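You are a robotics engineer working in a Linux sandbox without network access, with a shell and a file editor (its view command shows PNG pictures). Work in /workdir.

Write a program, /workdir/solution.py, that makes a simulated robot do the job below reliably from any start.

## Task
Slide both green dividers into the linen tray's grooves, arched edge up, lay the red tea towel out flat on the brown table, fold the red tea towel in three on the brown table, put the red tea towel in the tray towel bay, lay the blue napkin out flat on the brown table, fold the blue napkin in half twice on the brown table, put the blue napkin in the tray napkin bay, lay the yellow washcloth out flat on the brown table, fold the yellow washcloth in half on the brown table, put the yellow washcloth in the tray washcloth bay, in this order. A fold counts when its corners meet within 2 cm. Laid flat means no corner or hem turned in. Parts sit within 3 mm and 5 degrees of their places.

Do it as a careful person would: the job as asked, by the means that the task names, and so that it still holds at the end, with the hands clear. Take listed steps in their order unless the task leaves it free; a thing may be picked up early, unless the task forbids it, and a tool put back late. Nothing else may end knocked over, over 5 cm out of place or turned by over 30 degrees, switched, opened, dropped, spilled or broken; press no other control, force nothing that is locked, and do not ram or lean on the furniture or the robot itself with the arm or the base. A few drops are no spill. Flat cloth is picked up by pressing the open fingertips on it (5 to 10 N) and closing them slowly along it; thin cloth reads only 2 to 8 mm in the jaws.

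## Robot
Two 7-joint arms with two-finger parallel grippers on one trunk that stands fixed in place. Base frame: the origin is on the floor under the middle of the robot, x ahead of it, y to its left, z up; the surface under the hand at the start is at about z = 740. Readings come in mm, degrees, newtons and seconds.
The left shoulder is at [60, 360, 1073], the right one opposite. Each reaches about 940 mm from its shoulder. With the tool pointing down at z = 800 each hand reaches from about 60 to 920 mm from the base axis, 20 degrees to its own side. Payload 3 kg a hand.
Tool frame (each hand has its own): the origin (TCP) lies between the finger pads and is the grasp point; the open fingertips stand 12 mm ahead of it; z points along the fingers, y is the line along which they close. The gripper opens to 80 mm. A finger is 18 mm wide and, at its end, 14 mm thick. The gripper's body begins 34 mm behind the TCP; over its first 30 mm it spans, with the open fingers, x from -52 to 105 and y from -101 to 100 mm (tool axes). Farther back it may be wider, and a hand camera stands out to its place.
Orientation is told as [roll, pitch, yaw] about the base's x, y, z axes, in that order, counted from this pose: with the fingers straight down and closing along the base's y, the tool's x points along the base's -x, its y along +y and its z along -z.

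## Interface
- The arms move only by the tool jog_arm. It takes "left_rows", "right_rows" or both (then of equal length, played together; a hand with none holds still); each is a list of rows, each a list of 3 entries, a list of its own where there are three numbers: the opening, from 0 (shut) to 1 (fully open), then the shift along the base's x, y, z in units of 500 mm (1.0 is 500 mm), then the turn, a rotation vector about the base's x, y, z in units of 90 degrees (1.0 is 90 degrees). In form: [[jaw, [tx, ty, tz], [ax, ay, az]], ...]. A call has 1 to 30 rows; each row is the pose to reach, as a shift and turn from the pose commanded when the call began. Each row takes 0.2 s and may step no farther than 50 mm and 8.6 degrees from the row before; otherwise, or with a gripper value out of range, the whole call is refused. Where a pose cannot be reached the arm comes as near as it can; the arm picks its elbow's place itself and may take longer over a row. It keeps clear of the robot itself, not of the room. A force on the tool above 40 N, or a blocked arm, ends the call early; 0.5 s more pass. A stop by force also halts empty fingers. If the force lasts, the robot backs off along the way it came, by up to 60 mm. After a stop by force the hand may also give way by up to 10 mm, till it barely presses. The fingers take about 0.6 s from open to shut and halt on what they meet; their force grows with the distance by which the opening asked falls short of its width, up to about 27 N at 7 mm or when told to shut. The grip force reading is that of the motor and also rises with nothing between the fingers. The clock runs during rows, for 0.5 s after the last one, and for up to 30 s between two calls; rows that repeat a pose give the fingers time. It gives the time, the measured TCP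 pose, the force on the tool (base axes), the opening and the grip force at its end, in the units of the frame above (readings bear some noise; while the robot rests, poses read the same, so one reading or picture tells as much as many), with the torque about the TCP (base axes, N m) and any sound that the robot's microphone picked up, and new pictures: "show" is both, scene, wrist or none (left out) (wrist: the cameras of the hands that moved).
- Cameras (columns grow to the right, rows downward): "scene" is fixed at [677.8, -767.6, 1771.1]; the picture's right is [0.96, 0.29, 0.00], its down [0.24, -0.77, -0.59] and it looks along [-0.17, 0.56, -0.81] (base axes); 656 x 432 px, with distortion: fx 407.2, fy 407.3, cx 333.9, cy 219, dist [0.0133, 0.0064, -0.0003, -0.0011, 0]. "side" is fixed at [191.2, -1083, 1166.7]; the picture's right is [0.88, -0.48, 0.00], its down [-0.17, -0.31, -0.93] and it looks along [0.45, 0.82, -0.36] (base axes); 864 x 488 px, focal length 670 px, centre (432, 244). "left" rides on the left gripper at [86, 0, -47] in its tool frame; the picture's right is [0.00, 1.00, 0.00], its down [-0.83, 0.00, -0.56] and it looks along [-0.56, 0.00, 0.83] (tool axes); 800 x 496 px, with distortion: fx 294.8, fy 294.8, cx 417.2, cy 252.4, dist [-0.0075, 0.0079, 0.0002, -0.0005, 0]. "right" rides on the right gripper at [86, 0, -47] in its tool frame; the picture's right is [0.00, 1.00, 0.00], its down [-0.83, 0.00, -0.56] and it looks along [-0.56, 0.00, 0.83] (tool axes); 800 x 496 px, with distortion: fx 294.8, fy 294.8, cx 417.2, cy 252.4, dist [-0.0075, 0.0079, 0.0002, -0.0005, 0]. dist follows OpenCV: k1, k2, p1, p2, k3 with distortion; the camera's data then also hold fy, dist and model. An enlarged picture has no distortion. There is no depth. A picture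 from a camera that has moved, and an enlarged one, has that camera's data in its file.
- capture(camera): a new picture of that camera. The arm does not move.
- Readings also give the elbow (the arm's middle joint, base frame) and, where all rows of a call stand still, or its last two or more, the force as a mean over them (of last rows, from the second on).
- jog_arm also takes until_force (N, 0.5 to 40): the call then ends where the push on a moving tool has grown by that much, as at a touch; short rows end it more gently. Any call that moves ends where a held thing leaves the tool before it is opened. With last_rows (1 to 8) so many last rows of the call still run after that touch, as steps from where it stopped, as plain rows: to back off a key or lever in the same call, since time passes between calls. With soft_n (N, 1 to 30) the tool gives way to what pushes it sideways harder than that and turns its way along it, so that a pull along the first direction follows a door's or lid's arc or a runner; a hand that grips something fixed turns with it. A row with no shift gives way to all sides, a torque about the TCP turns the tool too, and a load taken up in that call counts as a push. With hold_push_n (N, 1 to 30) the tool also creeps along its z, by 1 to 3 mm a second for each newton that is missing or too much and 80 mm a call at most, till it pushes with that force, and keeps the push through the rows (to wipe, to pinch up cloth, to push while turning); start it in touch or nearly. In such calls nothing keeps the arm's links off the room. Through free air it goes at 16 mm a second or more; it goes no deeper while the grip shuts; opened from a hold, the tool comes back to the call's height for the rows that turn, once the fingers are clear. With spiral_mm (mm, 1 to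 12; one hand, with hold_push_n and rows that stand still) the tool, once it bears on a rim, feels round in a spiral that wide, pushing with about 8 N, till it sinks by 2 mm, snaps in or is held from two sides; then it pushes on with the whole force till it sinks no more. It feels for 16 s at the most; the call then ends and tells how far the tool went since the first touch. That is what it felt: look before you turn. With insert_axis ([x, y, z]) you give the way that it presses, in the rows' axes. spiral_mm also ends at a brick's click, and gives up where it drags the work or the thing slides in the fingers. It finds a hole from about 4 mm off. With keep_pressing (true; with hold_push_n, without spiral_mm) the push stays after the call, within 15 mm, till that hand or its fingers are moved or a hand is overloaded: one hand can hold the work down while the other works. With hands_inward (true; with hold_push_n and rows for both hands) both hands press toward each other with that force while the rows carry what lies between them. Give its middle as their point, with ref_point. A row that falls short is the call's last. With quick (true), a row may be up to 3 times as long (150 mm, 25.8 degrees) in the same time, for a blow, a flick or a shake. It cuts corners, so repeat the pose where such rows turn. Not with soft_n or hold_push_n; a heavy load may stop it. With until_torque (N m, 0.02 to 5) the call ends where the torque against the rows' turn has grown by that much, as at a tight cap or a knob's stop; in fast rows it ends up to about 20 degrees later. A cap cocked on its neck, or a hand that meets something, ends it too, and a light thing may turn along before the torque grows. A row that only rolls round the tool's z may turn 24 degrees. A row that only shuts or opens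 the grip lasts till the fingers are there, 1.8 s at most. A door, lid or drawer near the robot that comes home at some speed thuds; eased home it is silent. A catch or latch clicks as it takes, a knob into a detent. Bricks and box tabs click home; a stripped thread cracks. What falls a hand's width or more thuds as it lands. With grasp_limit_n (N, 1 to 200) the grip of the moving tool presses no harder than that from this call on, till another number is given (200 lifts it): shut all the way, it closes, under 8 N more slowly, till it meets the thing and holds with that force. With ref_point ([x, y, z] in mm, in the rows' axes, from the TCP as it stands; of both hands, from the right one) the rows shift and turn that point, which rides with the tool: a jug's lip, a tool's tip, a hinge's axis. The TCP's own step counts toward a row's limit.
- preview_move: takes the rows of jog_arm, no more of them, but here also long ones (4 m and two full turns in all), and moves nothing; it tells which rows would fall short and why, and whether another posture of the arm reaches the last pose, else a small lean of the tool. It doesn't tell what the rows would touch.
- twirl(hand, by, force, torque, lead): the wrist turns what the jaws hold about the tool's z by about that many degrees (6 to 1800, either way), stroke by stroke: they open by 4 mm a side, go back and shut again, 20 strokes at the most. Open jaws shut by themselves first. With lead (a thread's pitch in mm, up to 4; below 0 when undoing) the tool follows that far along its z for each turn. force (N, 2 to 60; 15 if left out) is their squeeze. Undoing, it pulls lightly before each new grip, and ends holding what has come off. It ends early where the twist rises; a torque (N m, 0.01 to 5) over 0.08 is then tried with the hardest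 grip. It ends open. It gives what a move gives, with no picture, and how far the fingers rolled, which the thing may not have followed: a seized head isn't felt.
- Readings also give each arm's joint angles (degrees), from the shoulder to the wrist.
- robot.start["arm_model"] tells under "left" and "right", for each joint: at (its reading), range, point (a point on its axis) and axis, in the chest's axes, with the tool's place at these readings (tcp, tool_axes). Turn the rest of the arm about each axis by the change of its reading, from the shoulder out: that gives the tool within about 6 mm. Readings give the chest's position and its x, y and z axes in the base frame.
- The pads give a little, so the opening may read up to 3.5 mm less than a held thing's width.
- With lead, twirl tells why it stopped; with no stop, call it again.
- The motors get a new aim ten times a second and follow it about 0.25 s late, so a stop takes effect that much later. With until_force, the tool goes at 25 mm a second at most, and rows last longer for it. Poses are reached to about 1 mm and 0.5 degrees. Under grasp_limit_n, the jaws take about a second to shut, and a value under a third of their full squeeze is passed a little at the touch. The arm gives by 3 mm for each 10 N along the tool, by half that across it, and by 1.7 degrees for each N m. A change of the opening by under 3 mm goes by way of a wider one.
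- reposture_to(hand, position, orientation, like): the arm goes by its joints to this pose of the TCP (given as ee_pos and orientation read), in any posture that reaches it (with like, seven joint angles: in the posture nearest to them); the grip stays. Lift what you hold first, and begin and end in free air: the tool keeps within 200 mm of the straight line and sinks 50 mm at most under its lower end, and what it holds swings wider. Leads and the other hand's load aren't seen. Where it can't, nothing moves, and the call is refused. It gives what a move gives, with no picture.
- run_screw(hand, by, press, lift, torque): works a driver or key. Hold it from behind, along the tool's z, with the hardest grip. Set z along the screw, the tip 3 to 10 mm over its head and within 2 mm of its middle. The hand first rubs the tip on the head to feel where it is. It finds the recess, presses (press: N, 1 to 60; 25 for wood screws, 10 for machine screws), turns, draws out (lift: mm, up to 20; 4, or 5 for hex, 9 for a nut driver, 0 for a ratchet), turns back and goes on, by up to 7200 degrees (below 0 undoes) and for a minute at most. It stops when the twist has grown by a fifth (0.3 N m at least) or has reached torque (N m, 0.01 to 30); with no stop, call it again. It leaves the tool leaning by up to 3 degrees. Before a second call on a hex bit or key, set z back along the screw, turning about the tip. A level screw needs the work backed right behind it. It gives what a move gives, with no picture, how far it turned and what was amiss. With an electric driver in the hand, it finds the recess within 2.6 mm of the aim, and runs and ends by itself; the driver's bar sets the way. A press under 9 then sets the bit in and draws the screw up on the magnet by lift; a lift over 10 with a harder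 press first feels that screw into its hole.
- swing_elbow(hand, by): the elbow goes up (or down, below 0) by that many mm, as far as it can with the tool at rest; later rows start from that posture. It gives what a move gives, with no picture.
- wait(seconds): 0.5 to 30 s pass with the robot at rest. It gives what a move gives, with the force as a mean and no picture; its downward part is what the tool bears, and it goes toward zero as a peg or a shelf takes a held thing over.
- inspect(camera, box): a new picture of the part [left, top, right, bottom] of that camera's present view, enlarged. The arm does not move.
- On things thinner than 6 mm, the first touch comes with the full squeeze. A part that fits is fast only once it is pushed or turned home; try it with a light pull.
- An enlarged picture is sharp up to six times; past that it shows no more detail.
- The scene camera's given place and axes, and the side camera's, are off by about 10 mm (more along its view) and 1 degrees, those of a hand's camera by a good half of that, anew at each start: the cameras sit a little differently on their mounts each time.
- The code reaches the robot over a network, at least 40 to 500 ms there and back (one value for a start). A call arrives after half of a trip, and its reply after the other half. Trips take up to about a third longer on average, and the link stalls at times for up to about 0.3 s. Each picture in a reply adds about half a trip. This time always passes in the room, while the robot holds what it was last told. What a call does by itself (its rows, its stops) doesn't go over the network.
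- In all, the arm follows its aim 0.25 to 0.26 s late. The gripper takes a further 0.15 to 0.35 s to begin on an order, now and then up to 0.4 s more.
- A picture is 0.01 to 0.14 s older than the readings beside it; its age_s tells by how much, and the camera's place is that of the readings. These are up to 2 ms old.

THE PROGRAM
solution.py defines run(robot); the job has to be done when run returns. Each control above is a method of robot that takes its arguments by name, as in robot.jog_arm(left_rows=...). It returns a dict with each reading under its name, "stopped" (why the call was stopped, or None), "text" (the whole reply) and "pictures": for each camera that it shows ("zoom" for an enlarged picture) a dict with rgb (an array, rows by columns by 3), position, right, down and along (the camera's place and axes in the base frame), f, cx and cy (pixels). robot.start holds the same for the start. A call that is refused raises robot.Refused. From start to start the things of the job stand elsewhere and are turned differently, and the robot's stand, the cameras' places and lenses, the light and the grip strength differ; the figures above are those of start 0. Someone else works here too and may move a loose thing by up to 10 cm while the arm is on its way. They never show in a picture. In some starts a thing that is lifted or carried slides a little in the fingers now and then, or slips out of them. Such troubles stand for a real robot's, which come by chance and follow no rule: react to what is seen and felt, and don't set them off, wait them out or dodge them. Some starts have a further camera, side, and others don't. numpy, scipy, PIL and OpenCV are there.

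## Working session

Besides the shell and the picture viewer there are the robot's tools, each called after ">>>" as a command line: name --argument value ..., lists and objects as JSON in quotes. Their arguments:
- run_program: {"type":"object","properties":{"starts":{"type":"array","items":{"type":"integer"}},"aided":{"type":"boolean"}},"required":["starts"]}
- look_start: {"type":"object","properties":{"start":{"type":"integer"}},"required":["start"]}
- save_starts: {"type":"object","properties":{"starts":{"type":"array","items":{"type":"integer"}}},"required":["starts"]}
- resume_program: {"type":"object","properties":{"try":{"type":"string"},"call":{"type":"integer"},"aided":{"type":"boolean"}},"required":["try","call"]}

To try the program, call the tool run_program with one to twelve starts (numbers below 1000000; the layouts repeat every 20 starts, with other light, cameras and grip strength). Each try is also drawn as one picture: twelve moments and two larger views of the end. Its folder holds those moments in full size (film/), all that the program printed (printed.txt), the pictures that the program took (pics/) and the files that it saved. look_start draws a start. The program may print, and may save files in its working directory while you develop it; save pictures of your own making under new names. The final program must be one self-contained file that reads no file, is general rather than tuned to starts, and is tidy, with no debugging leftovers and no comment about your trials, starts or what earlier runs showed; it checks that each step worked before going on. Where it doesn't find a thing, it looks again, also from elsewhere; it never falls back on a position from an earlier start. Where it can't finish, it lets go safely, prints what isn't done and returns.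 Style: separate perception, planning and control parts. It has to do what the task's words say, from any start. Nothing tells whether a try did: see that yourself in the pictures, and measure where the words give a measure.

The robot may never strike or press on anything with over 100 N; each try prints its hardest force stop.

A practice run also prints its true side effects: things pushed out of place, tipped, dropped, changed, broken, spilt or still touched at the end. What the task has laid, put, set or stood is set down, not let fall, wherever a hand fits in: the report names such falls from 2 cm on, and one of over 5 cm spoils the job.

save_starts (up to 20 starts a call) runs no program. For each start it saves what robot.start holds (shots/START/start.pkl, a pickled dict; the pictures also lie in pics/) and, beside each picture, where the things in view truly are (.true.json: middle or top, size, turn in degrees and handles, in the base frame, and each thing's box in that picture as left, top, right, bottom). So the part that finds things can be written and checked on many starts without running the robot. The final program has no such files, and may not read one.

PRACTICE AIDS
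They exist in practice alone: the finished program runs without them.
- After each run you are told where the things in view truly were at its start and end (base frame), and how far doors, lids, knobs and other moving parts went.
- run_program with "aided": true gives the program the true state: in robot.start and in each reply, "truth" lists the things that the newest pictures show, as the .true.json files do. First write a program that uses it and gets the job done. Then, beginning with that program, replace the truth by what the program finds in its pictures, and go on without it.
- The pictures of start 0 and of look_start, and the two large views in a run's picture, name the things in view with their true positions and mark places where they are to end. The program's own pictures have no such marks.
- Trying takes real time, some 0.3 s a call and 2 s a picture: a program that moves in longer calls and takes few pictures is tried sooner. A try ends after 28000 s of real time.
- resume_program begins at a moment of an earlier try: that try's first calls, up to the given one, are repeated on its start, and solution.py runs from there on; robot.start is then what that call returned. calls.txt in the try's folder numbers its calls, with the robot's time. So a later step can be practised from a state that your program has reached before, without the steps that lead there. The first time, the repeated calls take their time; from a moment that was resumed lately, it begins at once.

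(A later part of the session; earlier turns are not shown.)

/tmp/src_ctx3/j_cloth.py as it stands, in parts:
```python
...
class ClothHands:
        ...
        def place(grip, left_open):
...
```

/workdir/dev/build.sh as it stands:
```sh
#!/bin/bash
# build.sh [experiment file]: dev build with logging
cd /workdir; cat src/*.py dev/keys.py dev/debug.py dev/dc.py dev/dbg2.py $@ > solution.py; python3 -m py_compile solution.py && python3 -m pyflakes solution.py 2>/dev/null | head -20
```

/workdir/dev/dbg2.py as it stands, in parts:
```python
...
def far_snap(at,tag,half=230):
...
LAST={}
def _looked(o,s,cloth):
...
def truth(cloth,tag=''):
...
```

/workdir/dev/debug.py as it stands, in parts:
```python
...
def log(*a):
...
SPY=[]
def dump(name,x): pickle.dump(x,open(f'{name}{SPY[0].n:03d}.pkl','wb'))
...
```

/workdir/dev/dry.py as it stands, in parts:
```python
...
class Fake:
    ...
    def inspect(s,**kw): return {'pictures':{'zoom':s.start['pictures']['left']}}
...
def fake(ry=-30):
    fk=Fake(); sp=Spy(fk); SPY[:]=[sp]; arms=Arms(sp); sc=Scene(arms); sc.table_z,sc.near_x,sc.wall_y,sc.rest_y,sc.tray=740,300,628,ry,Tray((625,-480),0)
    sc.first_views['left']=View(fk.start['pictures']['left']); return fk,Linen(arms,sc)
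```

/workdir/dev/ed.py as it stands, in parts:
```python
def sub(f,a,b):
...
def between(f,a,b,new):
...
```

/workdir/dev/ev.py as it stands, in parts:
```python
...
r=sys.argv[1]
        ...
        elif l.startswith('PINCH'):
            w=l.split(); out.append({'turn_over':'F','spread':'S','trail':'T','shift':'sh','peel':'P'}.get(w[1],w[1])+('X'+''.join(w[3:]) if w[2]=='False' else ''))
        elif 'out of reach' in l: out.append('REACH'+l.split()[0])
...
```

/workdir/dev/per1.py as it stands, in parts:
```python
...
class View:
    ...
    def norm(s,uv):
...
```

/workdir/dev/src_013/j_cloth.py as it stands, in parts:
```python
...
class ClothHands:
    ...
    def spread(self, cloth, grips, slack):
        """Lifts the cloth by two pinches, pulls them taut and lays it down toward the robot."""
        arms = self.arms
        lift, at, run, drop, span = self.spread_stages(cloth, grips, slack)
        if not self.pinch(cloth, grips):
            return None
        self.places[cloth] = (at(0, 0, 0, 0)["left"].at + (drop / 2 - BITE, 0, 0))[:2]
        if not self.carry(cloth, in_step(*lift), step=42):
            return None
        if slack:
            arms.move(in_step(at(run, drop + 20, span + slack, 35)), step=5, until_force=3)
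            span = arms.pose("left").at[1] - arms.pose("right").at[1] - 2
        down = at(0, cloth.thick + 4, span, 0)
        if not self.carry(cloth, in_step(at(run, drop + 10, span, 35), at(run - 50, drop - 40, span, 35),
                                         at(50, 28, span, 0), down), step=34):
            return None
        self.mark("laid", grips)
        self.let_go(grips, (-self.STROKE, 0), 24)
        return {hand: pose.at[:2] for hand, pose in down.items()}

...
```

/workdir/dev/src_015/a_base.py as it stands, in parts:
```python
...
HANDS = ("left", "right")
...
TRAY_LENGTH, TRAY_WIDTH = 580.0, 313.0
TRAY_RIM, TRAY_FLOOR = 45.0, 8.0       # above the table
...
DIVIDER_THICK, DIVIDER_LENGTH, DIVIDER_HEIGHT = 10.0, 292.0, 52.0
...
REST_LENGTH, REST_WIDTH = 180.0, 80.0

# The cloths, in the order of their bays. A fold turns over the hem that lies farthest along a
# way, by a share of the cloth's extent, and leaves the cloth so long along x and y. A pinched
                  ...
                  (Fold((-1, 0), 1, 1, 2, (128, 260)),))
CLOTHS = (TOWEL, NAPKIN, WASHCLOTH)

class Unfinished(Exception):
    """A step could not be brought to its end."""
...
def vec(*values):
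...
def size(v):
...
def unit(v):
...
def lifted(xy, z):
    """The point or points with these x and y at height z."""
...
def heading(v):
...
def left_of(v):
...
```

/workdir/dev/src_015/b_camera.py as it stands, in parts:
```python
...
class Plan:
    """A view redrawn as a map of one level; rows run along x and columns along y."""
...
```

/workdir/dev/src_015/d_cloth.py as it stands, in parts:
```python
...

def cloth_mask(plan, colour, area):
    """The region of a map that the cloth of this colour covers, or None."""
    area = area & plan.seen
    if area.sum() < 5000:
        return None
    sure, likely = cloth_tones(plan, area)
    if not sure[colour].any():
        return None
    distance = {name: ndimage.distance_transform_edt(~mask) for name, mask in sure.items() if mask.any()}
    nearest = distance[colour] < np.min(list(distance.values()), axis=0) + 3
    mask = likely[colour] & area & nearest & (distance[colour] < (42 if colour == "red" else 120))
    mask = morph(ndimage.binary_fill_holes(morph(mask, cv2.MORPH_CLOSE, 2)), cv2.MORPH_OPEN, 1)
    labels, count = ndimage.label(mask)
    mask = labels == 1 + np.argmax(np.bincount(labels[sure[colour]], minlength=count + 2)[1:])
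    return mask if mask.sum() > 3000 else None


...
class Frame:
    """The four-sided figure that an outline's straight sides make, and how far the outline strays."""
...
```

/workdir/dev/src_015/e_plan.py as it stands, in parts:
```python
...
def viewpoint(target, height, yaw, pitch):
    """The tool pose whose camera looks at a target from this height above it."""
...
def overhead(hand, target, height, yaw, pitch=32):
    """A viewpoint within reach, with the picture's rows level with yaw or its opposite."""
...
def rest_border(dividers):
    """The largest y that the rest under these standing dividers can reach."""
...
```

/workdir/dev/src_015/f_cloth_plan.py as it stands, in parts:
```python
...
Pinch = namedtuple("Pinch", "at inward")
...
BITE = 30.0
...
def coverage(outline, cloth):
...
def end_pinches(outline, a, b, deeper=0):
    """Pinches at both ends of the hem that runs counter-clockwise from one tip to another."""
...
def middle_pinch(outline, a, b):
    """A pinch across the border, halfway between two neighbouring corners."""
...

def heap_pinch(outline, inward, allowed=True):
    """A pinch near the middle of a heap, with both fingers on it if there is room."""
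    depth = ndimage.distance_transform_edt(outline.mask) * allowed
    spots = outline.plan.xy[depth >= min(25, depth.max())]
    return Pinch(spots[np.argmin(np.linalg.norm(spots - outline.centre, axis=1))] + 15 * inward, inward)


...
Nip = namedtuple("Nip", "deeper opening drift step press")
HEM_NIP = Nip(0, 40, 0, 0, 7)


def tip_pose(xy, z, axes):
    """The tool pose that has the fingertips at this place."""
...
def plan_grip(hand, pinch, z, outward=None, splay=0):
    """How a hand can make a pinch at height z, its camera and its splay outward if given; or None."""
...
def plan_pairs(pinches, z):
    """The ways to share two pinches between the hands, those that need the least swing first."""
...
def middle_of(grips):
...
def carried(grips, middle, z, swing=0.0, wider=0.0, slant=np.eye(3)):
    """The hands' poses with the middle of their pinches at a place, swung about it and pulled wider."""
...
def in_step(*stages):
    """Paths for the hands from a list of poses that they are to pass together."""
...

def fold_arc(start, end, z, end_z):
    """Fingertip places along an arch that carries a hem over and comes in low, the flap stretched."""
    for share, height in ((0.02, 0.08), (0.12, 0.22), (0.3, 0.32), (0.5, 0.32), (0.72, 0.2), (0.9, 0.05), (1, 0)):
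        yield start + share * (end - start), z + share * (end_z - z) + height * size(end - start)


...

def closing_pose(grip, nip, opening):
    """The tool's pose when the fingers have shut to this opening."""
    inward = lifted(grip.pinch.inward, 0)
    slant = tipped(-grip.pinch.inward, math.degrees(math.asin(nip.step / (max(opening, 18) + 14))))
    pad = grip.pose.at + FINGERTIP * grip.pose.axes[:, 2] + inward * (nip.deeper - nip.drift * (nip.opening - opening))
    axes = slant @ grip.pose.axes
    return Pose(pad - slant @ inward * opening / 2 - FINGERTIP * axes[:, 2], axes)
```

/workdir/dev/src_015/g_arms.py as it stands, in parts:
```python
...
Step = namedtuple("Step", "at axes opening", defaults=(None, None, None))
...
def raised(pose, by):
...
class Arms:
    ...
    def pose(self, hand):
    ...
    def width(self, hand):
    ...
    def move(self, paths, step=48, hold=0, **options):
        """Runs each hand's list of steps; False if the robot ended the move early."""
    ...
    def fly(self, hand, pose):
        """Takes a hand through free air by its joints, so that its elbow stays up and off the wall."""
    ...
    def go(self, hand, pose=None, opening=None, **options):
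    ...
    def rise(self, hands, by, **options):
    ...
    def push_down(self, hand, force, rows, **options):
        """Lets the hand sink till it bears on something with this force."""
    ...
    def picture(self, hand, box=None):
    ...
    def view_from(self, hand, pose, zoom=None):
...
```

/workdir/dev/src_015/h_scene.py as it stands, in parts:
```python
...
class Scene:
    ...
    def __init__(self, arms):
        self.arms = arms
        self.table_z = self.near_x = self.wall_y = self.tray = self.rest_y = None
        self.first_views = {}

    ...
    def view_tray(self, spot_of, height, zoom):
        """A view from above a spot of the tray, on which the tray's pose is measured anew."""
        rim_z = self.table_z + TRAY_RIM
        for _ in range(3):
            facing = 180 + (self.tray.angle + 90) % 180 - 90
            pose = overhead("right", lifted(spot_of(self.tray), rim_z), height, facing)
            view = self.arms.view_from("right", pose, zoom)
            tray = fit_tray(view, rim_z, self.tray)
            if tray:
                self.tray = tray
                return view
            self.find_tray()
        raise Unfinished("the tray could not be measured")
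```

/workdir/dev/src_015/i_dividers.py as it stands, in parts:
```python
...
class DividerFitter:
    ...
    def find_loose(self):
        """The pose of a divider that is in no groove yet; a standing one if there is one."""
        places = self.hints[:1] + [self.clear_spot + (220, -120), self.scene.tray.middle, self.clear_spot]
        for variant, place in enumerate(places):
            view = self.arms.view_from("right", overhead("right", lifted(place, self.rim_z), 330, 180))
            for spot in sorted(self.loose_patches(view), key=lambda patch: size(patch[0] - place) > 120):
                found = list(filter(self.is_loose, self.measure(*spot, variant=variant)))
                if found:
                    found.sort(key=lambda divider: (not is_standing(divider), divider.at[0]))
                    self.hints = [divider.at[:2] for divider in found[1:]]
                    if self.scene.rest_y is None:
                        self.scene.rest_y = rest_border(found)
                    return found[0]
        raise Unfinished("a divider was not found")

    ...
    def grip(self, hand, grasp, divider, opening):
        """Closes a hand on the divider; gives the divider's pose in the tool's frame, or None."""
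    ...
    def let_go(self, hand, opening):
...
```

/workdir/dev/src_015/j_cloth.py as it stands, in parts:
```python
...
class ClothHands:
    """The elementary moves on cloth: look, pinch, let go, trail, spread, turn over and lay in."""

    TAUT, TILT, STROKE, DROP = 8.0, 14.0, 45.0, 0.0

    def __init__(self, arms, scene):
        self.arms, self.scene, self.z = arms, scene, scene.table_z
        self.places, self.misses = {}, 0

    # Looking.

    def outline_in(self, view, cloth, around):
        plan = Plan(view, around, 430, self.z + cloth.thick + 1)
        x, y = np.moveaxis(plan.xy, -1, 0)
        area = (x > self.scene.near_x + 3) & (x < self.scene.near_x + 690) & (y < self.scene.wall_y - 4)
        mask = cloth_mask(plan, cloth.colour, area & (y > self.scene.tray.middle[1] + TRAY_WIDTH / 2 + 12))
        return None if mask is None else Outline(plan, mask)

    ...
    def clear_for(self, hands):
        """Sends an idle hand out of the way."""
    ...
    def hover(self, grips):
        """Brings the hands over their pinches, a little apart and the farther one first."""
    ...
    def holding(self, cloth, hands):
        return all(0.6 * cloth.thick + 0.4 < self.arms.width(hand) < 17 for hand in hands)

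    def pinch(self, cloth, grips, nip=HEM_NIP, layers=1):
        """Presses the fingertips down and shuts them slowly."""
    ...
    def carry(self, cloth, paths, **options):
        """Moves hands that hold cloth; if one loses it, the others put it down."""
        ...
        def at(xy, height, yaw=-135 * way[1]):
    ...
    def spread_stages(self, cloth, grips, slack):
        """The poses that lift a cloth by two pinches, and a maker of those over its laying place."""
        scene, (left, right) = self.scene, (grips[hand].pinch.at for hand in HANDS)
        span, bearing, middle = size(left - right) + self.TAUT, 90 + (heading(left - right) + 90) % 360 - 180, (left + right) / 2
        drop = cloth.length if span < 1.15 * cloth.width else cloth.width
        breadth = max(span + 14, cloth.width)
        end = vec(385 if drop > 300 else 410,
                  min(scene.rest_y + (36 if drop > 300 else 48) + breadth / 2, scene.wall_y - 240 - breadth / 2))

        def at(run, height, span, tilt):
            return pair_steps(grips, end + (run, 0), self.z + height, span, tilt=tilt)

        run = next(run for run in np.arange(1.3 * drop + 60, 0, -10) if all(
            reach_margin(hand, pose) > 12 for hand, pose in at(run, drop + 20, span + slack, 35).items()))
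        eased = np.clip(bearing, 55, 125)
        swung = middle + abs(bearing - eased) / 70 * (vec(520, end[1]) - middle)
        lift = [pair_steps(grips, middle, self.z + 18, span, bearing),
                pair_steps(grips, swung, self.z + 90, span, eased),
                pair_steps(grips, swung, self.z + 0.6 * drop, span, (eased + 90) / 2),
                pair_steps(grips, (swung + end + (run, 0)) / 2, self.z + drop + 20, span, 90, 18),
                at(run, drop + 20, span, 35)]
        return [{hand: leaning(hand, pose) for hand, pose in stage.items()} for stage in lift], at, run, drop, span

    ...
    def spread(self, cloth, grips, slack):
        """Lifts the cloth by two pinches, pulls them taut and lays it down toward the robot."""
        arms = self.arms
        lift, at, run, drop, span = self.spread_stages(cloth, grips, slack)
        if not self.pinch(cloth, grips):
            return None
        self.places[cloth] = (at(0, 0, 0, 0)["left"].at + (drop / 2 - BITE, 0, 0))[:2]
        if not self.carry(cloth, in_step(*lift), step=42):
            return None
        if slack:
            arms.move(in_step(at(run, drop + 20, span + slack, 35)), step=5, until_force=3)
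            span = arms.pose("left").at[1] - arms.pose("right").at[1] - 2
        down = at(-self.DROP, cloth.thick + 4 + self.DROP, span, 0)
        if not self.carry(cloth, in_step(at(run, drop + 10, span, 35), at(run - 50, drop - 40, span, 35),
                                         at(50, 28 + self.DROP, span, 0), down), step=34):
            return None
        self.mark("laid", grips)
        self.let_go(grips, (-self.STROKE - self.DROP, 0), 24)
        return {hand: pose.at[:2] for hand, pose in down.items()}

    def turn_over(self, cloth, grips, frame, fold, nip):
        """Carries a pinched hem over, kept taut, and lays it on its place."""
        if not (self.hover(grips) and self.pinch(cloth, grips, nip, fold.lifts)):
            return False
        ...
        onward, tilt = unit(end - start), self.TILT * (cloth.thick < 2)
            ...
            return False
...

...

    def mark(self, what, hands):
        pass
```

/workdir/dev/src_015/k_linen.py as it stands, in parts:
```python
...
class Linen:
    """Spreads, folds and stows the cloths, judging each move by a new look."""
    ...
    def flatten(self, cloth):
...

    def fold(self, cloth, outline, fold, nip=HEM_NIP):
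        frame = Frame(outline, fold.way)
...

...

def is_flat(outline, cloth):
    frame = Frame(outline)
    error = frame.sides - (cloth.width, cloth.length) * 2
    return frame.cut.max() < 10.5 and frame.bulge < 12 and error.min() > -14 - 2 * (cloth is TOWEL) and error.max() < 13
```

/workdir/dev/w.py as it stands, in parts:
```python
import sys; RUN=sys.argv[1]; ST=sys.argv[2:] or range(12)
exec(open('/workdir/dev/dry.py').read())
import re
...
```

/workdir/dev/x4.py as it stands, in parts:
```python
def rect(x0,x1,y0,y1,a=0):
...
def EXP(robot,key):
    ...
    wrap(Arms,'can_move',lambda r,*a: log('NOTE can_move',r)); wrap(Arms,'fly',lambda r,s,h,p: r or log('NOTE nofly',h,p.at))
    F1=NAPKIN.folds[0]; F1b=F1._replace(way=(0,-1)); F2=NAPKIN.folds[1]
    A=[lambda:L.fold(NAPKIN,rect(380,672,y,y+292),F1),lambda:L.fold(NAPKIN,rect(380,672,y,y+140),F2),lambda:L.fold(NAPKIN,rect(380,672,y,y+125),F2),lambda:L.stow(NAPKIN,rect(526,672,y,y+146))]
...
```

```bash
cd /workdir && PYTHONPATH=dev python3 - <<'E'
from ed import *
between('src/a_base.py','# The cloths, in the order of their bays.','CLOTHS = (','''# The cloths, in the order of their bays. For a fold the cloth is pinched along the line at a share
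# of its extent from the side that lies farthest along a way, and laid down along that way. The
# line lands so far from the table's near edge and from the wall; the cloth is then so many layers
# thick and so long along x and y. It is stowed by the side that lies farthest along its handle.
Fold = namedtuple("Fold", "way share lands layers extent")
Cloth = namedtuple("Cloth", "name colour length width thick handle folds")
TOWEL = Cloth("red tea towel", "red", 420.0, 252.0, 1.3, (-1, 0),
              (Fold((1, 0), 1 / 3, (300, 470), 3, (140, 252)),))
NAPKIN = Cloth("blue napkin", "blue", 290.0, 290.0, 0.9, (-1, 0),
               (Fold((0, 1), 1 / 2, (225, 360), 2, (290, 145)), Fold((-1, 0), 1 / 2, (190, 415), 4, (145, 145))))
WASHCLOTH = Cloth("yellow washcloth", "yellow", 260.0, 260.0, 3.1, (0, 1),
                  (Fold((-1, 0), 1 / 2, (130, 480), 2, (132, 260)),))
''')
sub('src/d_cloth.py','''def cloth_mask(plan, colour, area):
    """The region of a map that the cloth of this colour covers, or None."""''','''def cloth_mask(plan, colour, area, wood=False):
    """The region of a map that the cloth of this colour covers, or None; pale wood can look yellow."""''')
sub('src/d_cloth.py','''    if not sure[colour].any():''','''    sure["yellow"] &= np.logical_not(wood)
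    if not sure[colour].any():''')
sub('src/i_dividers.py','''                        self.scene.rest_y = rest_border(found)
''','''                        self.scene.rest_y = rest_border(found)
                        self.scene.rest_at = np.mean([divider.at[:2] for divider in found], axis=0)
''')
sub('src/h_scene.py','self.tray = self.rest_y = None','self.tray = self.rest_at = self.rest_y = None')
sub('src/j_cloth.py','''        mask = cloth_mask(plan, cloth.colour, area & (y > self.scene.tray.middle[1] + TRAY_WIDTH / 2 + 12))
''','''        mask = cloth_mask(plan, cloth.colour, area & (y > self.scene.tray.middle[1] + TRAY_WIDTH / 2 + 12),
                          np.linalg.norm(plan.xy - self.scene.rest_at, axis=2) < 0.7 * REST_LENGTH)
''')
sub('src/f_cloth_plan.py','''def heap_pinch(''','''def line_pinches(frame, share):
    """Pinches at both ends of the line at a share of the cloth's extent from a frame's leading side."""
    before, a, b, after = frame.corners
    first, last = a + share * (before - a), b + share * (after - b)
    along = unit(last - first)
    return Pinch(first + 12 * along, left_of(along)), Pinch(last - 12 * along, left_of(along))


def heap_pinch(''')
sub('src/f_cloth_plan.py','''HEM_NIP = Nip(0, 40, 0, 0, 7)
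''','''HEM_NIP = Nip(0, 40, 0, 0, 7)
LINE_NIP = Nip(20, 40, 0.5, 0, 7)
STACK_NIP = Nip(16, 50, 0.5, 0, 9)
''')
between('src/f_cloth_plan.py','def fold_arc(','def closing_pose(','''def drape_path(long, short, overhang):
    """Runs and heights of the fingertips that lay down a cloth hanging so long on their two sides.

    Runs count from the landing place. What the long side has to spare is laid down backward first,
    its hem coming to lie an overhang beyond that place, and the rest is turned over onto it.
    """
    if long < short + 30:
        run = 1.3 * long + 40
        return [(-run, long + 20), (-run, long + 6), (35 - run, long - 18), (-30, 28)]
    back, spine = overhang - long + 0.57 * (short + 4), overhang - long + short
    return [(overhang + 60, long + 20), (overhang + 60, long + 6), (overhang + 25, long - 20),
            (back + 40, short + 4), (back, short + 4), (back, short + 4),
            *((spine * (1 - share), height * short) for share, height in ((0, 1.03), (0.3, 0.95), (0.6, 0.72), (0.85, 0.35)))]


def swing_to(grips, way):
    """The turn that makes the pinched side of a cloth lead along a way."""
    return (heading(-way) - heading(sum(grip.pinch.inward for grip in grips.values())) + 180) % 360 - 180


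''')
sub('src/j_cloth.py','TAUT, TILT, STROKE, DROP = 8.0, 14.0, 45.0, 0.0','TAUT, STROKE, TIP_OVER = 8.0, 45.0, 26.0')
sub('src/j_cloth.py','0.6 * cloth.thick + 0.4 < self.arms.width(hand) < 17','0.25 * cloth.thick + 0.7 < self.arms.width(hand) < 17')
sub('src/j_cloth.py','''        down = at(-self.DROP, cloth.thick + 4 + self.DROP, span, 0)''','''        down = at(0, cloth.thick + 4, span, 0)''')
sub('src/j_cloth.py','at(50, 28 + self.DROP, span, 0)','at(50, 28, span, 0)')
sub('src/j_cloth.py','(-self.STROKE - self.DROP, 0)','(-self.STROKE, 0)')
sub('src/j_cloth.py','(36 if drop > 300 else 48)','(50 if drop > 300 else 48)')
sub('src/j_cloth.py','''        for _ in range(3):
            widths =''','''        for _ in range(6):
            widths =''')
between('src/j_cloth.py','    def turn_over(','    def mark(','''    def drape_stages(self, cloth, grips, fold, path):
        """The poses that lift a pinched cloth till it hangs free, and those that lay it down folded."""
        way, start = vec(*fold.way), middle_of(grips)
        landing = vec(self.scene.near_x + fold.lands[0], self.scene.wall_y - fold.lands[1])
        lift = [carried(grips, start, self.z + height, 0, self.TAUT) for height in (22, 0.8 * path[0][1])]
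        lay = [carried(grips, landing + run * way, self.z + height, swing_to(grips, way), self.TAUT)
               for run, height in [*path, (0, fold.layers * cloth.thick + 7)]]
        return lift + lay[:1], lay[1:]

    def drape(self, cloth, grips, fold, path):
        """Folds a pinched cloth: lets it hang from the hands and lays it down along a path."""
        lift, lay = self.drape_stages(cloth, grips, fold, path)
        self.places[cloth] = np.mean([pose.at[:2] for pose in lay[-1].values()], axis=0) - 50 * vec(*fold.way)
        if not self.carry(cloth, in_step(*lift), step=26, hold=3):
            return False
        self.mark("hang", grips)
        if not self.carry(cloth, in_step(*lay), step=18):
            return False
        self.mark("laid", grips)
        self.let_go(grips, self.TIP_OVER * vec(*fold.way), 24)
        return True

    def lay_in(self, cloth, grips, depth, nip):
        """Lets a pinched stack hang, draws its end over the wall of its bay and lays it in."""
        tray, start = self.scene.tray, middle_of(grips)
        inward = unit(sum(grip.pinch.inward for grip in grips.values()))
        axis, wall, top = ((tray.across, -145, TRAY_RIM) if abs(inward @ tray.across) > 0.7
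                           else (tray.along, -90, TRAY_FLOOR + DIVIDER_HEIGHT))
        bay, way = tray.bay(CLOTHS.index(cloth)), -axis * np.sign(axis @ inward)
        hang = depth - BITE - nip.deeper
        end, clear = hang - depth / 2 + 3, TRAY_FLOOR + DIVIDER_HEIGHT + hang + 45

        def lifting(run, height):
            return carried(grips, start + run * inward, self.z + height, 0, self.TAUT)

        def laying(run, height):
            return carried(grips, bay + run * way, self.z + height, swing_to(grips, way), self.TAUT)

        self.places[cloth] = start + 0.75 * hang * inward
        if not self.carry(cloth, in_step(lifting(8, 24), lifting(0.4 * hang, 0.7 * hang), lifting(0.75 * hang, hang + 10),
                                         lifting(0.75 * hang, clear)), step=28):
            return False
        self.mark("hang", grips)
        self.places[cloth] = bay
        if not self.carry(cloth, in_step(laying(wall - 25, clear)), step=30, hold=2):
            return False
        if not self.carry(cloth, in_step(laying(wall - 25, top + hang - 22), laying(wall + 35, top + hang - 35),
                                         laying(end - 20, TRAY_FLOOR + 40), laying(end, TRAY_FLOOR + 17)), step=16):
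            return False
        self.mark("down", grips)
        self.let_go(grips, self.LAST_STROKE * way, 24)
        self.clear_for(["right"])
        return True

    LAST_STROKE = 14

''')
between('src/k_linen.py','    def fold(self','\n\ndef is_flat','''    def fold_grips(self, cloth, pinches, fold, path):
        """The hands' grips for a fold, standing ready over them; or None."""
        hands = self.hands
        for grips in plan_pairs(pinches, self.z):
            lift, lay = hands.drape_stages(cloth, grips, fold, path)
            if all(size(pose.axes[:2, 2]) < 0.3 for pose in lay[-1].values()) and hands.hover(grips):
                return grips
        return None

    def fold(self, cloth, outline, fold, nip=LINE_NIP):
        frame = Frame(outline, fold.way)
        extent, overhang = frame.sides[1::2].mean(), nip.opening / 2
        path = drape_path((1 - fold.share) * extent - overhang, fold.share * extent - overhang, overhang)
        grips = self.fold_grips(cloth, line_pinches(frame, fold.share), fold, path)
        return (bool(grips) and self.hands.pinch(cloth, grips, nip, fold.layers // 2)
                and self.hands.drape(cloth, grips, fold, path))

    def fold_by_end(self, cloth, outline, fold, nip=STACK_NIP):
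        frame = Frame(outline, fold.way)
        extent, overhang = frame.sides[1::2].mean(), BITE + nip.deeper
        path = drape_path(extent - overhang, extent / 2 - overhang, overhang - 6)
        grips = self.fold_grips(cloth, end_pinches(outline, *frame.tips[1:3]), fold, path)
        return (bool(grips) and self.hands.pinch(cloth, grips, nip, fold.layers // 2)
                and self.hands.drape(cloth, grips, fold, path))

    def stow(self, cloth, outline, handle, nip=STACK_NIP):
        frame = Frame(outline, handle)
        if frame.sides[2] > 200:
            grips = next(iter(plan_pairs(end_pinches(outline, *frame.tips[1:3]), self.z)), {"": None})
        else:
            grips = {"right": plan_grip("right", middle_pinch(outline, *frame.tips[1:3]), self.z, vec(-1, -1))}
        return (all(grips.values()) and self.hands.hover(grips) and self.hands.pinch(cloth, grips, nip, cloth.folds[-1].layers)
                and self.hands.lay_in(cloth, grips, frame.sides[1::2].mean(), nip))
''')
sub('dev/dry.py',"    sc.first_views","    sc.rest_at=vec(700,-142); sc.first_views")
between('dev/x4.py',"    F1=NAPKIN","    for i,f","""    sc.rest_at=vec(700,-142); F1,F2=NAPKIN.folds
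    A=[lambda:L.fold(NAPKIN,rect(380,672,y,y+292),F1),lambda:L.fold(NAPKIN,rect(380,672,143,288),F2),lambda:L.stow(NAPKIN,rect(470,615,140,285),(-1,0)),lambda:L.fold(NAPKIN,rect(380,672,y,y+292,8),F1)]
    B=[lambda:L.fold(NAPKIN,rect(380,672,y,y+292,-8),F1),lambda:L.fold_by_end(NAPKIN,rect(380,672,143,288),F2),lambda:L.stow(NAPKIN,rect(450,595,140,285),(1,0)),lambda:L.stow(TOWEL,rect(480,620,32,284),(0,1))]
    C=[lambda:L.fold(TOWEL,rect(355,775,y,y+252),TOWEL.folds[0]),lambda:L.stow(TOWEL,rect(480,620,32,284),(-1,0)),lambda:L.fold(WASHCLOTH,rect(380,645,y,y+260),WASHCLOTH.folds[0]),
       lambda:L.stow(WASHCLOTH,rect(410,542,18,278),(0,1))]
""")
E
dev/build.sh dev/x4.py; cat /tmp/d2.py; python3 /tmp/d2.py
```

```text
exec(open('/workdir/dev/dry.py').read())
for key in range(6):
    fk=Fake(); sp=Spy(fk); SPY[:]=[sp]
    exec(open('/workdir/dev/x4.py').read()); EXP(sp,key); print(key,fk.worst[:6])
0 []
1 []
2 []
3 []
4 []
5 []
```

>>> run_program --starts '[0,3,5]' --aided true

```text
start 0: the program ran to its end; ended at 147 s after 49 calls; force stops 0; side effects: none; picture: runs/016_start0/film.png
truly, at the start (base frame, mm): tray divider middle [779.0, -143.0, 771.0], turned 1.0 degrees; tray divider middle [827.0, -142.0, 771.0], turned 1.0 degrees; red tea towel middle [449.0, 341.0, 761.0]; brown table top [655.0, -60.0, 740.0], turned 90.0 degrees; tray towel bay top [434.0, -480.0, 748.0], turned 90.0 degrees; blue napkin middle [675.0, 374.0, 756.0]; tray napkin bay top [625.0, -480.0, 748.0], turned 90.0 degrees; yellow washcloth middle [716.0, 123.0, 758.0]; tray washcloth bay top [817.0, -480.0, 748.0], turned 90.0 degrees; slotted rest middle [803.0, -142.0, 750.0], turned -89.0 degrees; linen tray middle [625.0, -480.0, 762.0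], turned 0.0 degrees
truly, at the end (base frame, mm): tray divider middle [779.0, -143.0, 771.0], turned 1.0 degrees; tray divider middle [827.0, -142.0, 771.0], turned 1.0 degrees; red tea towel middle [449.0, 341.0, 761.0]; brown table top [655.0, -60.0, 740.0], turned 90.0 degrees; tray towel bay top [434.0, -480.0, 748.0], turned 90.0 degrees; blue napkin middle [675.0, 374.0, 756.0]; tray napkin bay top [625.0, -480.0, 748.0], turned 90.0 degrees; yellow washcloth middle [716.0, 123.0, 758.0]; tray washcloth bay top [817.0, -480.0, 748.0], turned 90.0 degrees

start 3: the program ran to its end; ended at 159 s after 51 calls; force stops 0; side effects: none; picture: runs/016_start3/film.png
truly, at the start (base frame, mm): tray divider middle [644.0, -118.0, 771.0], turned 0.0 degrees; tray divider middle [692.0, -118.0, 771.0], turned 0.0 degrees; red tea towel middle [449.0, 340.0, 761.0]; brown table top [655.0, -60.0, 740.0], turned 90.0 degrees; tray towel bay top [434.0, -480.0, 748.0], turned 90.0 degrees; blue napkin middle [675.0, 374.0, 756.0]; tray napkin bay top [625.0, -480.0, 748.0], turned 90.0 degrees; yellow washcloth middle [716.0, 122.0, 758.0]; tray washcloth bay top [817.0, -480.0, 748.0], turned 90.0 degrees; slotted rest middle [668.0, -118.0, 750.0], turned -90.0 degrees; linen tray middle [625.0, -480.0, 762.0], turned 0.0 degrees
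truly, at the end (base frame, mm): tray divider middle [644.0, -118.0, 771.0], turned 0.0 degrees; tray divider middle [692.0, -118.0, 771.0], turned 0.0 degrees; red tea towel middle [449.0, 340.0, 761.0]; brown table top [655.0, -60.0, 740.0], turned 90.0 degrees; tray towel bay top [434.0, -480.0, 748.0], turned 90.0 degrees; blue napkin middle [675.0, 374.0, 756.0]; tray napkin bay top [625.0, -480.0, 748.0], turned 90.0 degrees; yellow washcloth middle [716.0, 122.0, 758.0]; tray washcloth bay top [817.0, -480.0, 748.0], turned 90.0 degrees; linen tray middle [625.0, -480.0, 762.0], turned 0.0 degrees; slotted rest middle [668.0, -118.0, 750.0], turned -90.0 degrees

start 5: the program ran to its end; ended at 157 s after 52 calls; force stops 0; side effects: none; picture: runs/016_start5/film.png
truly, at the start (base frame, mm): tray divider middle [786.0, -131.0, 771.0], turned 2.0 degrees; tray divider middle [834.0, -129.0, 771.0], turned 2.0 degrees; red tea towel middle [449.0, 340.0, 761.0]; brown table top [655.0, -60.0, 740.0], turned 90.0 degrees; tray towel bay top [434.0, -480.0, 748.0], turned 90.0 degrees; blue napkin middle [675.0, 374.0, 756.0]; tray napkin bay top [625.0, -480.0, 748.0], turned 90.0 degrees; yellow washcloth middle [716.0, 122.0, 758.0]; tray washcloth bay top [817.0, -480.0, 748.0], turned 90.0 degrees; linen tray middle [625.0, -480.0, 762.0], turned 0.0 degrees; slotted rest middle [810.0, -130.0, 750.0], turned -88.0 degrees
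truly, at the end (base frame, mm): tray divider middle [786.0, -131.0, 771.0], turned 2.0 degrees; tray divider middle [834.0, -129.0, 771.0], turned 2.0 degrees; red tea towel middle [449.0, 340.0, 761.0]; brown table top [655.0, -60.0, 740.0], turned 90.0 degrees; tray towel bay top [434.0, -480.0, 748.0], turned 90.0 degrees; blue napkin middle [675.0, 374.0, 756.0]; tray napkin bay top [625.0, -480.0, 748.0], turned 90.0 degrees; yellow washcloth middle [716.0, 122.0, 758.0]; tray washcloth bay top [817.0, -480.0, 748.0], turned 90.0 degrees; linen tray middle [625.0, -480.0, 762.0], turned 0.0 degrees; slotted rest middle [810.0, -130.0, 750.0], turned -88.0 degrees
```

```bash
cd /workdir; for s in 0 3 5; do echo == $s; grep -E "NOTE|REFUSED|STOP|Error|carry<" runs/016_start$s/log.txt | sed -E 's/F\[[^]]*\] w[0-9.]+//g' | cut -c1-250; done
```

```text
== 0
[8] carry<drape t=28.2  l:[661.5,67.3,966.2][-0.1,0.1,179.8]  J[12,28,16,97,-9,57,-149] E[268,292,1316] r:[388.7,63.0,968.9][-0.4,0.1,-0.2]  J[55,6,-3,128,0,47,52] E[129,-270,1380]
[9] carry<drape t=31.9  l:[665.6,267.7,833.2][0.0,0.1,-179.7]  J[-3,31,12,113,-10,36,-164] E[297,356,1301] r:[388.4,270.7,832.2][0.0,-0.1,0.1]  J[62,46,1,87,-1,48,63] E[188,-109,1235]
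NOTE 0 True 30
[20] carry<drape t=64.4  l:[690.7,279.9,964.2][-0.1,-12.0,-90.0]  J[-3,21,8,107,11,52,-92] E[252,359,1339] r:[691.2,145.5,968.2][-0.1,-11.8,90.1]  J[38,54,-2,53,12,66,-57] E[302,-175,1194]
[21] carry<drape t=68.3  l:[491.2,277.7,832.2][-0.1,-12.0,-90.0]  J[-5,11,15,149,26,21,-105] E[201,352,1370] r:[487.1,147.3,835.0][0.1,-12.3,90.0]  J[48,35,2,108,15,28,-54] E[224,-171,1284]
NOTE 1 True 26
[32] carry<lay_in t=97.9  r:[573.9,210.8,1024.0][-0.4,-0.2,89.8]  J[46,46,3,56,-3,78,-41] E[256,-148,1231]
[33] carry<lay_in t=103.7  r:[737.8,-483.1,1025.7][0.0,-0.1,89.9]  J[2,28,-15,87,8,66,-104] E[278,-375,1314]
[34] carry<lay_in t=108.0  r:[596.0,-479.6,847.8][-0.1,-0.1,89.9]  J[2,22,-14,127,10,32,-110] E[251,-370,1337]
NOTE 2 True 32
[45] carry<drape t=138.1  l:[663.6,64.0,969.7][-0.1,0.2,-179.6]  J[19,27,8,96,-5,57,-150] E[261,276,1317] r:[388.6,65.0,965.9][-0.1,-0.1,0.2]  J[52,6,1,128,0,46,52] E[127,-268,1379]
[46] carry<drape t=142.5  l:[660.6,265.3,830.7][0.0,-0.2,179.9]  J[3,31,6,114,-5,36,-168] E[292,338,1302] r:[387.6,268.3,829.8][-0.2,-0.1,0.2]  J[62,45,1,87,-1,47,63] E[191,-109,1237]
NOTE 3 True 28
== 3
[8] carry<drape t=30.3  l:[664.2,64.5,968.5][0.1,0.0,179.7]  J[-13,37,48,95,-30,62,-137] E[301,350,1292] r:[388.6,64.8,966.2][0.4,0.0,0.1]  J[53,6,0,128,0,46,52] E[131,-272,1380]
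[9] carry<drape t=34.0  l:[661.0,267.5,832.1][0.1,0.0,-179.8]  J[-30,39,40,112,-36,42,-148] E[304,435,1280] r:[386.7,269.1,832.4][-0.2,-0.2,0.0]  J[62,45,1,87,-1,48,63] E[194,-109,1240]
NOTE 0 True 32
[20] carry<drape t=66.8  l:[390.1,280.6,1085.7][-0.1,-12.1,-90.0]  J[6,-40,1,154,14,65,-89] E[-78,376,1369] r:[390.4,146.4,1086.2][0.1,-12.1,89.9]  J[52,4,3,114,8,52,-39] E[119,-275,1384]
[21] carry<drape t=73.6  l:[514.9,280.0,868.6][0.0,-12.1,-90.0]  J[7,7,2,145,25,28,-104] E[182,343,1377] r:[513.4,145.3,869.6][0.0,-12.1,89.9]  J[47,34,0,104,15,34,-54] E[226,-180,1290]
[22] carry<drape t=74.8  l:[490.2,281.6,833.9][0.0,-12.1,-90.0]  J[6,10,4,149,31,22,-109] E[194,337,1371] r:[490.7,144.6,833.8][0.0,-12.1,89.9]  J[48,35,1,108,15,29,-54] E[226,-175,1285]
NOTE 1 True 30
[33] carry<lay_in t=103.7  r:[491.7,212.9,1024.2][0.0,0.1,89.9]  J[51,33,3,78,-2,69,-36] E[210,-171,1291]
[34] carry<lay_in t=109.4  r:[509.2,-479.5,1023.6][0.0,0.0,89.9]  J[17,-13,-32,138,-8,53,-99] E[70,-403,1399]
[35] carry<lay_in t=113.6  r:[653.2,-480.8,847.5][0.1,0.0,89.9]  J[13,31,-25,114,20,39,-115] E[289,-342,1304]
NOTE 2 True 31
[46] carry<lay_in t=142.8  r:[551.1,100.1,1131.4][-0.3,0.1,0.2]  J[43,22,0,80,0,78,43] E[200,-226,1338]
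[47] carry<lay_in t=149.0  r:[434.7,-650.8,1131.6][0.0,0.0,-0.2]  J[15,-23,-47,125,-17,72,-24] E[9,-437,1389]
[48] carry<lay_in t=155.0  r:[432.9,-398.5,846.8][-0.1,0.0,-0.2]  J[30,0,-36,161,0,19,-6] E[143,-367,1387]
NOTE 3 True 34
== 5
[8] carry<drape t=27.1  l:[680.2,276.3,1101.0][-0.1,0.0,-90.2]  J[4,12,4,98,-1,70,-82] E[207,343,1363] r:[678.9,40.0,1102.3][0.0,0.1,90.0]  J[31,38,3,60,-2,83,-56] E[281,-224,1274]
[9] carry<drape t=34.0  l:[563.3,275.7,894.3][-0.1,0.0,-90.2]  J[5,10,5,135,-2,35,-80] E[196,343,1371] r:[561.6,41.5,892.6][0.0,0.1,90.0]  J[37,29,2,106,-2,45,-50] E[236,-224,1312]
[10] carry<drape t=35.5  l:[600.7,276.1,833.9][-0.1,0.0,-90.2]  J[4,23,4,128,-3,30,-79] E[258,340,1331] r:[601.8,40.3,833.7][0.0,0.1,90.0]  J[35,39,2,98,-2,43,-52] E[276,-207,1262]
NOTE 0 True 33
[21] carry<lay_in t=62.5  l:[581.2,279.0,1019.0][-0.2,0.0,-90.1]  J[8,0,1,127,0,54,-81] E[141,346,1389] r:[580.2,41.0,1019.8][-0.1,0.0,89.9]  J[35,21,3,97,-1,61,-52] E[214,-248,1335]
[22] carry<lay_in t=68.1  l:[549.7,-363.7,1020.3][16.6,-22.8,-93.4]  J[50,56,12,50,-13,47,-30] E[247,112,1181] r:[549.2,-601.6,1017.9][0.2,-0.1,90.0]  J[-1,3,-26,123,2,54,-118] E[152,-398,1384]
[23] carry<lay_in t=72.2  l:[408.5,-362.7,847.7][2.2,-3.8,-90.0]  J[58,63,12,54,-12,60,-21] E[216,78,1142] r:[406.1,-596.3,847.4][0.0,-0.1,90.0]  J[-2,6,-31,153,9,22,-131] E[164,-405,1378]
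NOTE 1 True 33
[35] carry<drape t=106.3  l:[612.4,269.9,954.1][-0.3,-0.1,-89.6]  J[8,11,2,123,0,46,-80] E[197,340,1366] r:[614.8,27.1,954.9][0.2,0.2,89.7]  J[34,29,2,95,-1,56,-54] E[245,-233,1309]
[36] carry<drape t=109.8  l:[432.2,268.4,835.1][0.3,0.0,-90.1]  J[10,3,4,159,-1,17,-76] E[158,337,1383] r:[428.8,25.0,833.3][-0.1,-0.2,90.0]  J[43,21,3,131,-2,28,-42] E[196,-227,1339]
NOTE 2 True 26
[47] carry<lay_in t=139.9  r:[478.8,90.3,1137.3][0.0,0.0,0.0]  J[46,10,1,96,0,74,47] E[152,-263,1370]
[48] carry<lay_in t=146.5  r:[816.0,-651.4,1139.2][-6.3,-16.6,1.3]  J[-9,45,-24,50,19,70,-28] E[328,-439,1245]
[49] carry<lay_in t=152.8  r:[816.7,-394.5,847.6][-0.4,-0.3,-0.2]  J[11,55,-20,70,18,58,-11] E[364,-330,1190]
NOTE 3 True 36
```

```bash
cd /workdir && cat > dev/x7.py <<'E'
def wide(arms,hands,tag):
    for h in hands:
        p=SPY[0].r.inspect(camera=h,box=[167,168,667,478])['pictures']['zoom']
        cv2.imwrite(f'f{SPY[0].n:03d}_{tag}_{h[0]}.jpg',cv2.resize(p['rgb'][:,:,::-1],(600,372),interpolation=cv2.INTER_AREA))
def close_look(arms,o,tag):
    lo,hi=o.points[:,1].min(),o.points[:,1].max()
    P={'left':viewpoint(vec(o.centre[0],hi-15,742),150,-90,-12),'right':viewpoint(vec(o.centre[0],lo+15,742),150,90,-12)}
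    if P['left'].at[1]>480: P['left']=viewpoint(vec(o.centre[0],hi-15,742),170,-90,5)
    for h in HANDS:
        if arms.fly(h,P[h]):
            arms.go(h,P[h],80,hold=1); p=arms.picture(h,[237,140,597,340])
            cv2.imwrite(f'c{SPY[0].n:03d}_{tag}_{h[0]}.jpg',cv2.resize(p['rgb'][:,:,::-1],(720,400),interpolation=cv2.INTER_AREA))
H46,H60=Nip(16,50,.5,0,9),Nip(30,64,.5,0,9)
T,N,W=CLOTHS
PLAN={0:[(T,'A46'),(N,'M3 46'),(W,'E46')],1:[(T,'A60'),(N,'M8 60'),(W,'E60')],2:[(T,'E46'),(N,'MS 46'),(W,'E46')],3:[(T,'E60'),(N,'R 60'),(W,'E60')],4:[(T,'A46'),(N,'R 46'),(W,'E46')],
      5:[(N,'MS 60'),(W,'E46'),(T,'E46')],6:[(N,'M3 60'),(W,'E60'),(T,'A60')],7:[(N,'M8 46'),(W,'E60'),(T,'E60')],8:[(N,'R 46'),(T,'E46'),(W,'E46')],
      9:[(W,'E46'),(N,'MS 46'),(T,'A46')],10:[(W,'E46'),(N,'M3 46'),(T,'E46')],11:[(W,'E60'),(T,'A60'),(N,'R 60')]}
def EXP(robot,key):
    arms,scene=quick_scene(robot); L=Linen(arms,scene); H=L.hands
    plan=PLAN[key]; L.waiting=[c for c,_ in plan]
    ClothHands.LAST_STROKE=(14,28)[key//2%2]
    def mark(what,hands):
        who=sys._getframe(1).f_code.co_name
        if who in('lay_in','drape'):
            if what=='hang': far_snap(np.mean([arms.pose(h).at for h in hands],0)-(0,0,70),who,170)
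            wide(arms,list(hands),who[:3]+what)
            log('NOTE',what,[arms.width(h) for h in hands])
    H.mark=mark
    lk=ClothHands.look
    def look(s,c):
        if arms.reading['t']>760 and LAST['flatting']: raise Unfinished('time')
        o=lk(s,c); LAST['cov']=coverage(o,c); return o
    ClothHands.look=look
    global is_flat
    fl=is_flat
    def is_flat(o,c):
        if fl(o,c): return True
        f=Frame(o); LAST['near']+=coverage(o,c)>0.88
        return LAST['near']>2 and abs(f.sides-(c.width,c.length)*2).max()<25 and f.cut.max()<20 and f.bulge<16
    def fold_m(o,fold,kind):
        frame=Frame(o,fold.way); e=frame.sides[1::2].mean(); w=60; path=drape_path(e/2-w/2,e/2-w/2,w/2)
        grips=L.fold_grips(N,line_pinches(frame,.5),fold,path)
        if not grips: return log('NOTE noreach')
        if kind=='MS':
            g=grips['right'].pose
            arms.move({'right':[Step(*raised(g,50),74),Step(*raised(g,10))]},step=36,hold=1); arms.push_down('right',2.5,8); arms.rise(['right'],2.5,hold=1)
            ok=H.pinch(N,{'left':grips['left']},Nip(w/2,w,.5,0,8),2); wide(arms,['right'],'Mhalf')
            arms.move({'right':[Step(opening=v) for v in (60,48,36,24,14,6,0,0)]})
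        else: ok=H.pinch(N,grips,Nip(w/2,w,.5,0,int(kind[1:])),2)
        ws=[arms.width(h) for h in HANDS]; log('NOTE',kind,ws); wide(arms,HANDS,kind)
        if ok and min(ws)>2.6: return H.drape(N,grips,fold,path)
        H.let_go(grips,(0,0),50); return False
    def after(cloth,tag,close=True):
        LAST['tag']=tag; o=H.look(cloth); log('NOTE',LAST['text'])
        if close: close_look(arms,o,tag)
        return o
    for cloth,steps in plan:
        try:
            LAST.update(near=0,flatting=True)
            o=L.flatten(cloth); log('NOTE FLAT'); LAST['flatting']=False; handle=cloth.handle
            for _ in range(3):
                ok=L.fold(cloth,o,cloth.folds[0]); o=after(cloth,'F1',ok)
                if ok: break
            if cloth is N:
                kind=steps.split()[0]; ok=False
                if kind!='R':
                    ok=fold_m(o,N.folds[1],kind); o=after(cloth,kind,ok)
                for _ in range(2):
                    if ok: break
                    ok=L.fold_by_end(N,o,N.folds[1]); o=after(cloth,'R',ok); handle=(1,0)
            elif steps[0]=='E': handle=(0,1)
            for _ in range(2):
                if L.stow(cloth,o,handle,H46 if '46' in steps else H60): break
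                o=after(cloth,'again',False)
            bay=scene.tray.bay(CLOTHS.index(cloth))
            v=arms.view_from('right',overhead('right',lifted(bay,750),330,180),0.72); truth(cloth,'bay')
            pickle.dump((v.__dict__,scene.tray.middle,scene.tray.angle),open(f'bay_{cloth.colour}.pkl','wb'))
            cv2.imwrite(f'b{SPY[0].n:03d}{cloth.colour[0]}{steps[-3:].strip()}.jpg',Plan(v,bay,190,755,.7).rgb[:,:,::-1])
        except Unfinished as e:
            log('Unfinished:',e); break
        L.waiting.remove(cloth)
        if arms.reading['t']>660: break
E
dev/build.sh dev/x7.py; cat > /tmp/d3.py <<'E'
exec(open('/workdir/dev/dry.py').read())
look0,flat0=ClothHands.look,is_flat
for key in range(12):
    fk,L=fake(); is_flat=flat0
    quick_scene=lambda r:(L.arms,L.scene)
    def lk(s,c):
        tag=LAST.get('tag')
        R={('red',None):(355,775,10,262),('red','F1'):(480,620,30,282),('blue',None):(380,670,10,300),('blue','F1'):(380,670,143,288),('yellow',None):(380,640,10,270),('yellow','F1'):(410,540,10,270)}
        o=rect(*R.get((c.colour,tag),(470,615,140,285))); _looked(o,s,c); return o
    SAVE=False; ClothHands.look=lk; Linen.make_room=lambda s,c:None
    fk.start['pictures']['zoom']=fk.start['pictures']['left']
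    EXP(SPY[0],key); print(key,round(fk.r['t']),fk.worst[:4])
E
python3 /tmp/d3.py; grep -E "NOTE|PINCH|Unf" /tmp/log.txt | tail -42 | tr '\n' ';'; sed -i "s/'turn_over':'F'/'turn_over':'F','fold':'F','fold_by_end':'R'/" dev/ev.py
```

```text
0 230 []
1 230 []
2 240 []
3 237 []
4 234 []
5 239 []
6 231 []
7 232 []
8 236 []
9 238 []
10 232 []
11 235 []
NOTE hang [3, 3];NOTE laid [3, 3];NOTE 143 143 143 143 c0 M3;   PINCH stow True [3];NOTE hang [3];NOTE down [3];NOTE FLAT;   PINCH fold True [3, 3];NOTE hang [3, 3];NOTE laid [3, 3];NOTE 250 138 250 138 c0 F1;   PINCH stow True [3];NOTE hang [3];NOTE down [3];NOTE FLAT;   PINCH fold True [3, 3];NOTE hang [3, 3];NOTE laid [3, 3];NOTE 258 128 258 128 c0 F1;   PINCH stow True [3];NOTE hang [3];NOTE down [3];NOTE FLAT;   PINCH fold True [3, 3];NOTE hang [3, 3];NOTE laid [3, 3];NOTE 250 138 250 138 c0 F1;   PINCH stow True [3, 3];NOTE hang [3, 3];NOTE down [3, 3];NOTE FLAT;   PINCH fold True [3, 3];NOTE hang [3, 3];NOTE laid [3, 3];NOTE 143 288 143 288 c0 F1;   PINCH fold_by_end True [3, 3];NOTE hang [3, 3];NOTE laid [3, 3];NOTE 143 143 143 143 c0 R;   PINCH stow True [3];NOTE hang [3];NOTE down [3];
```

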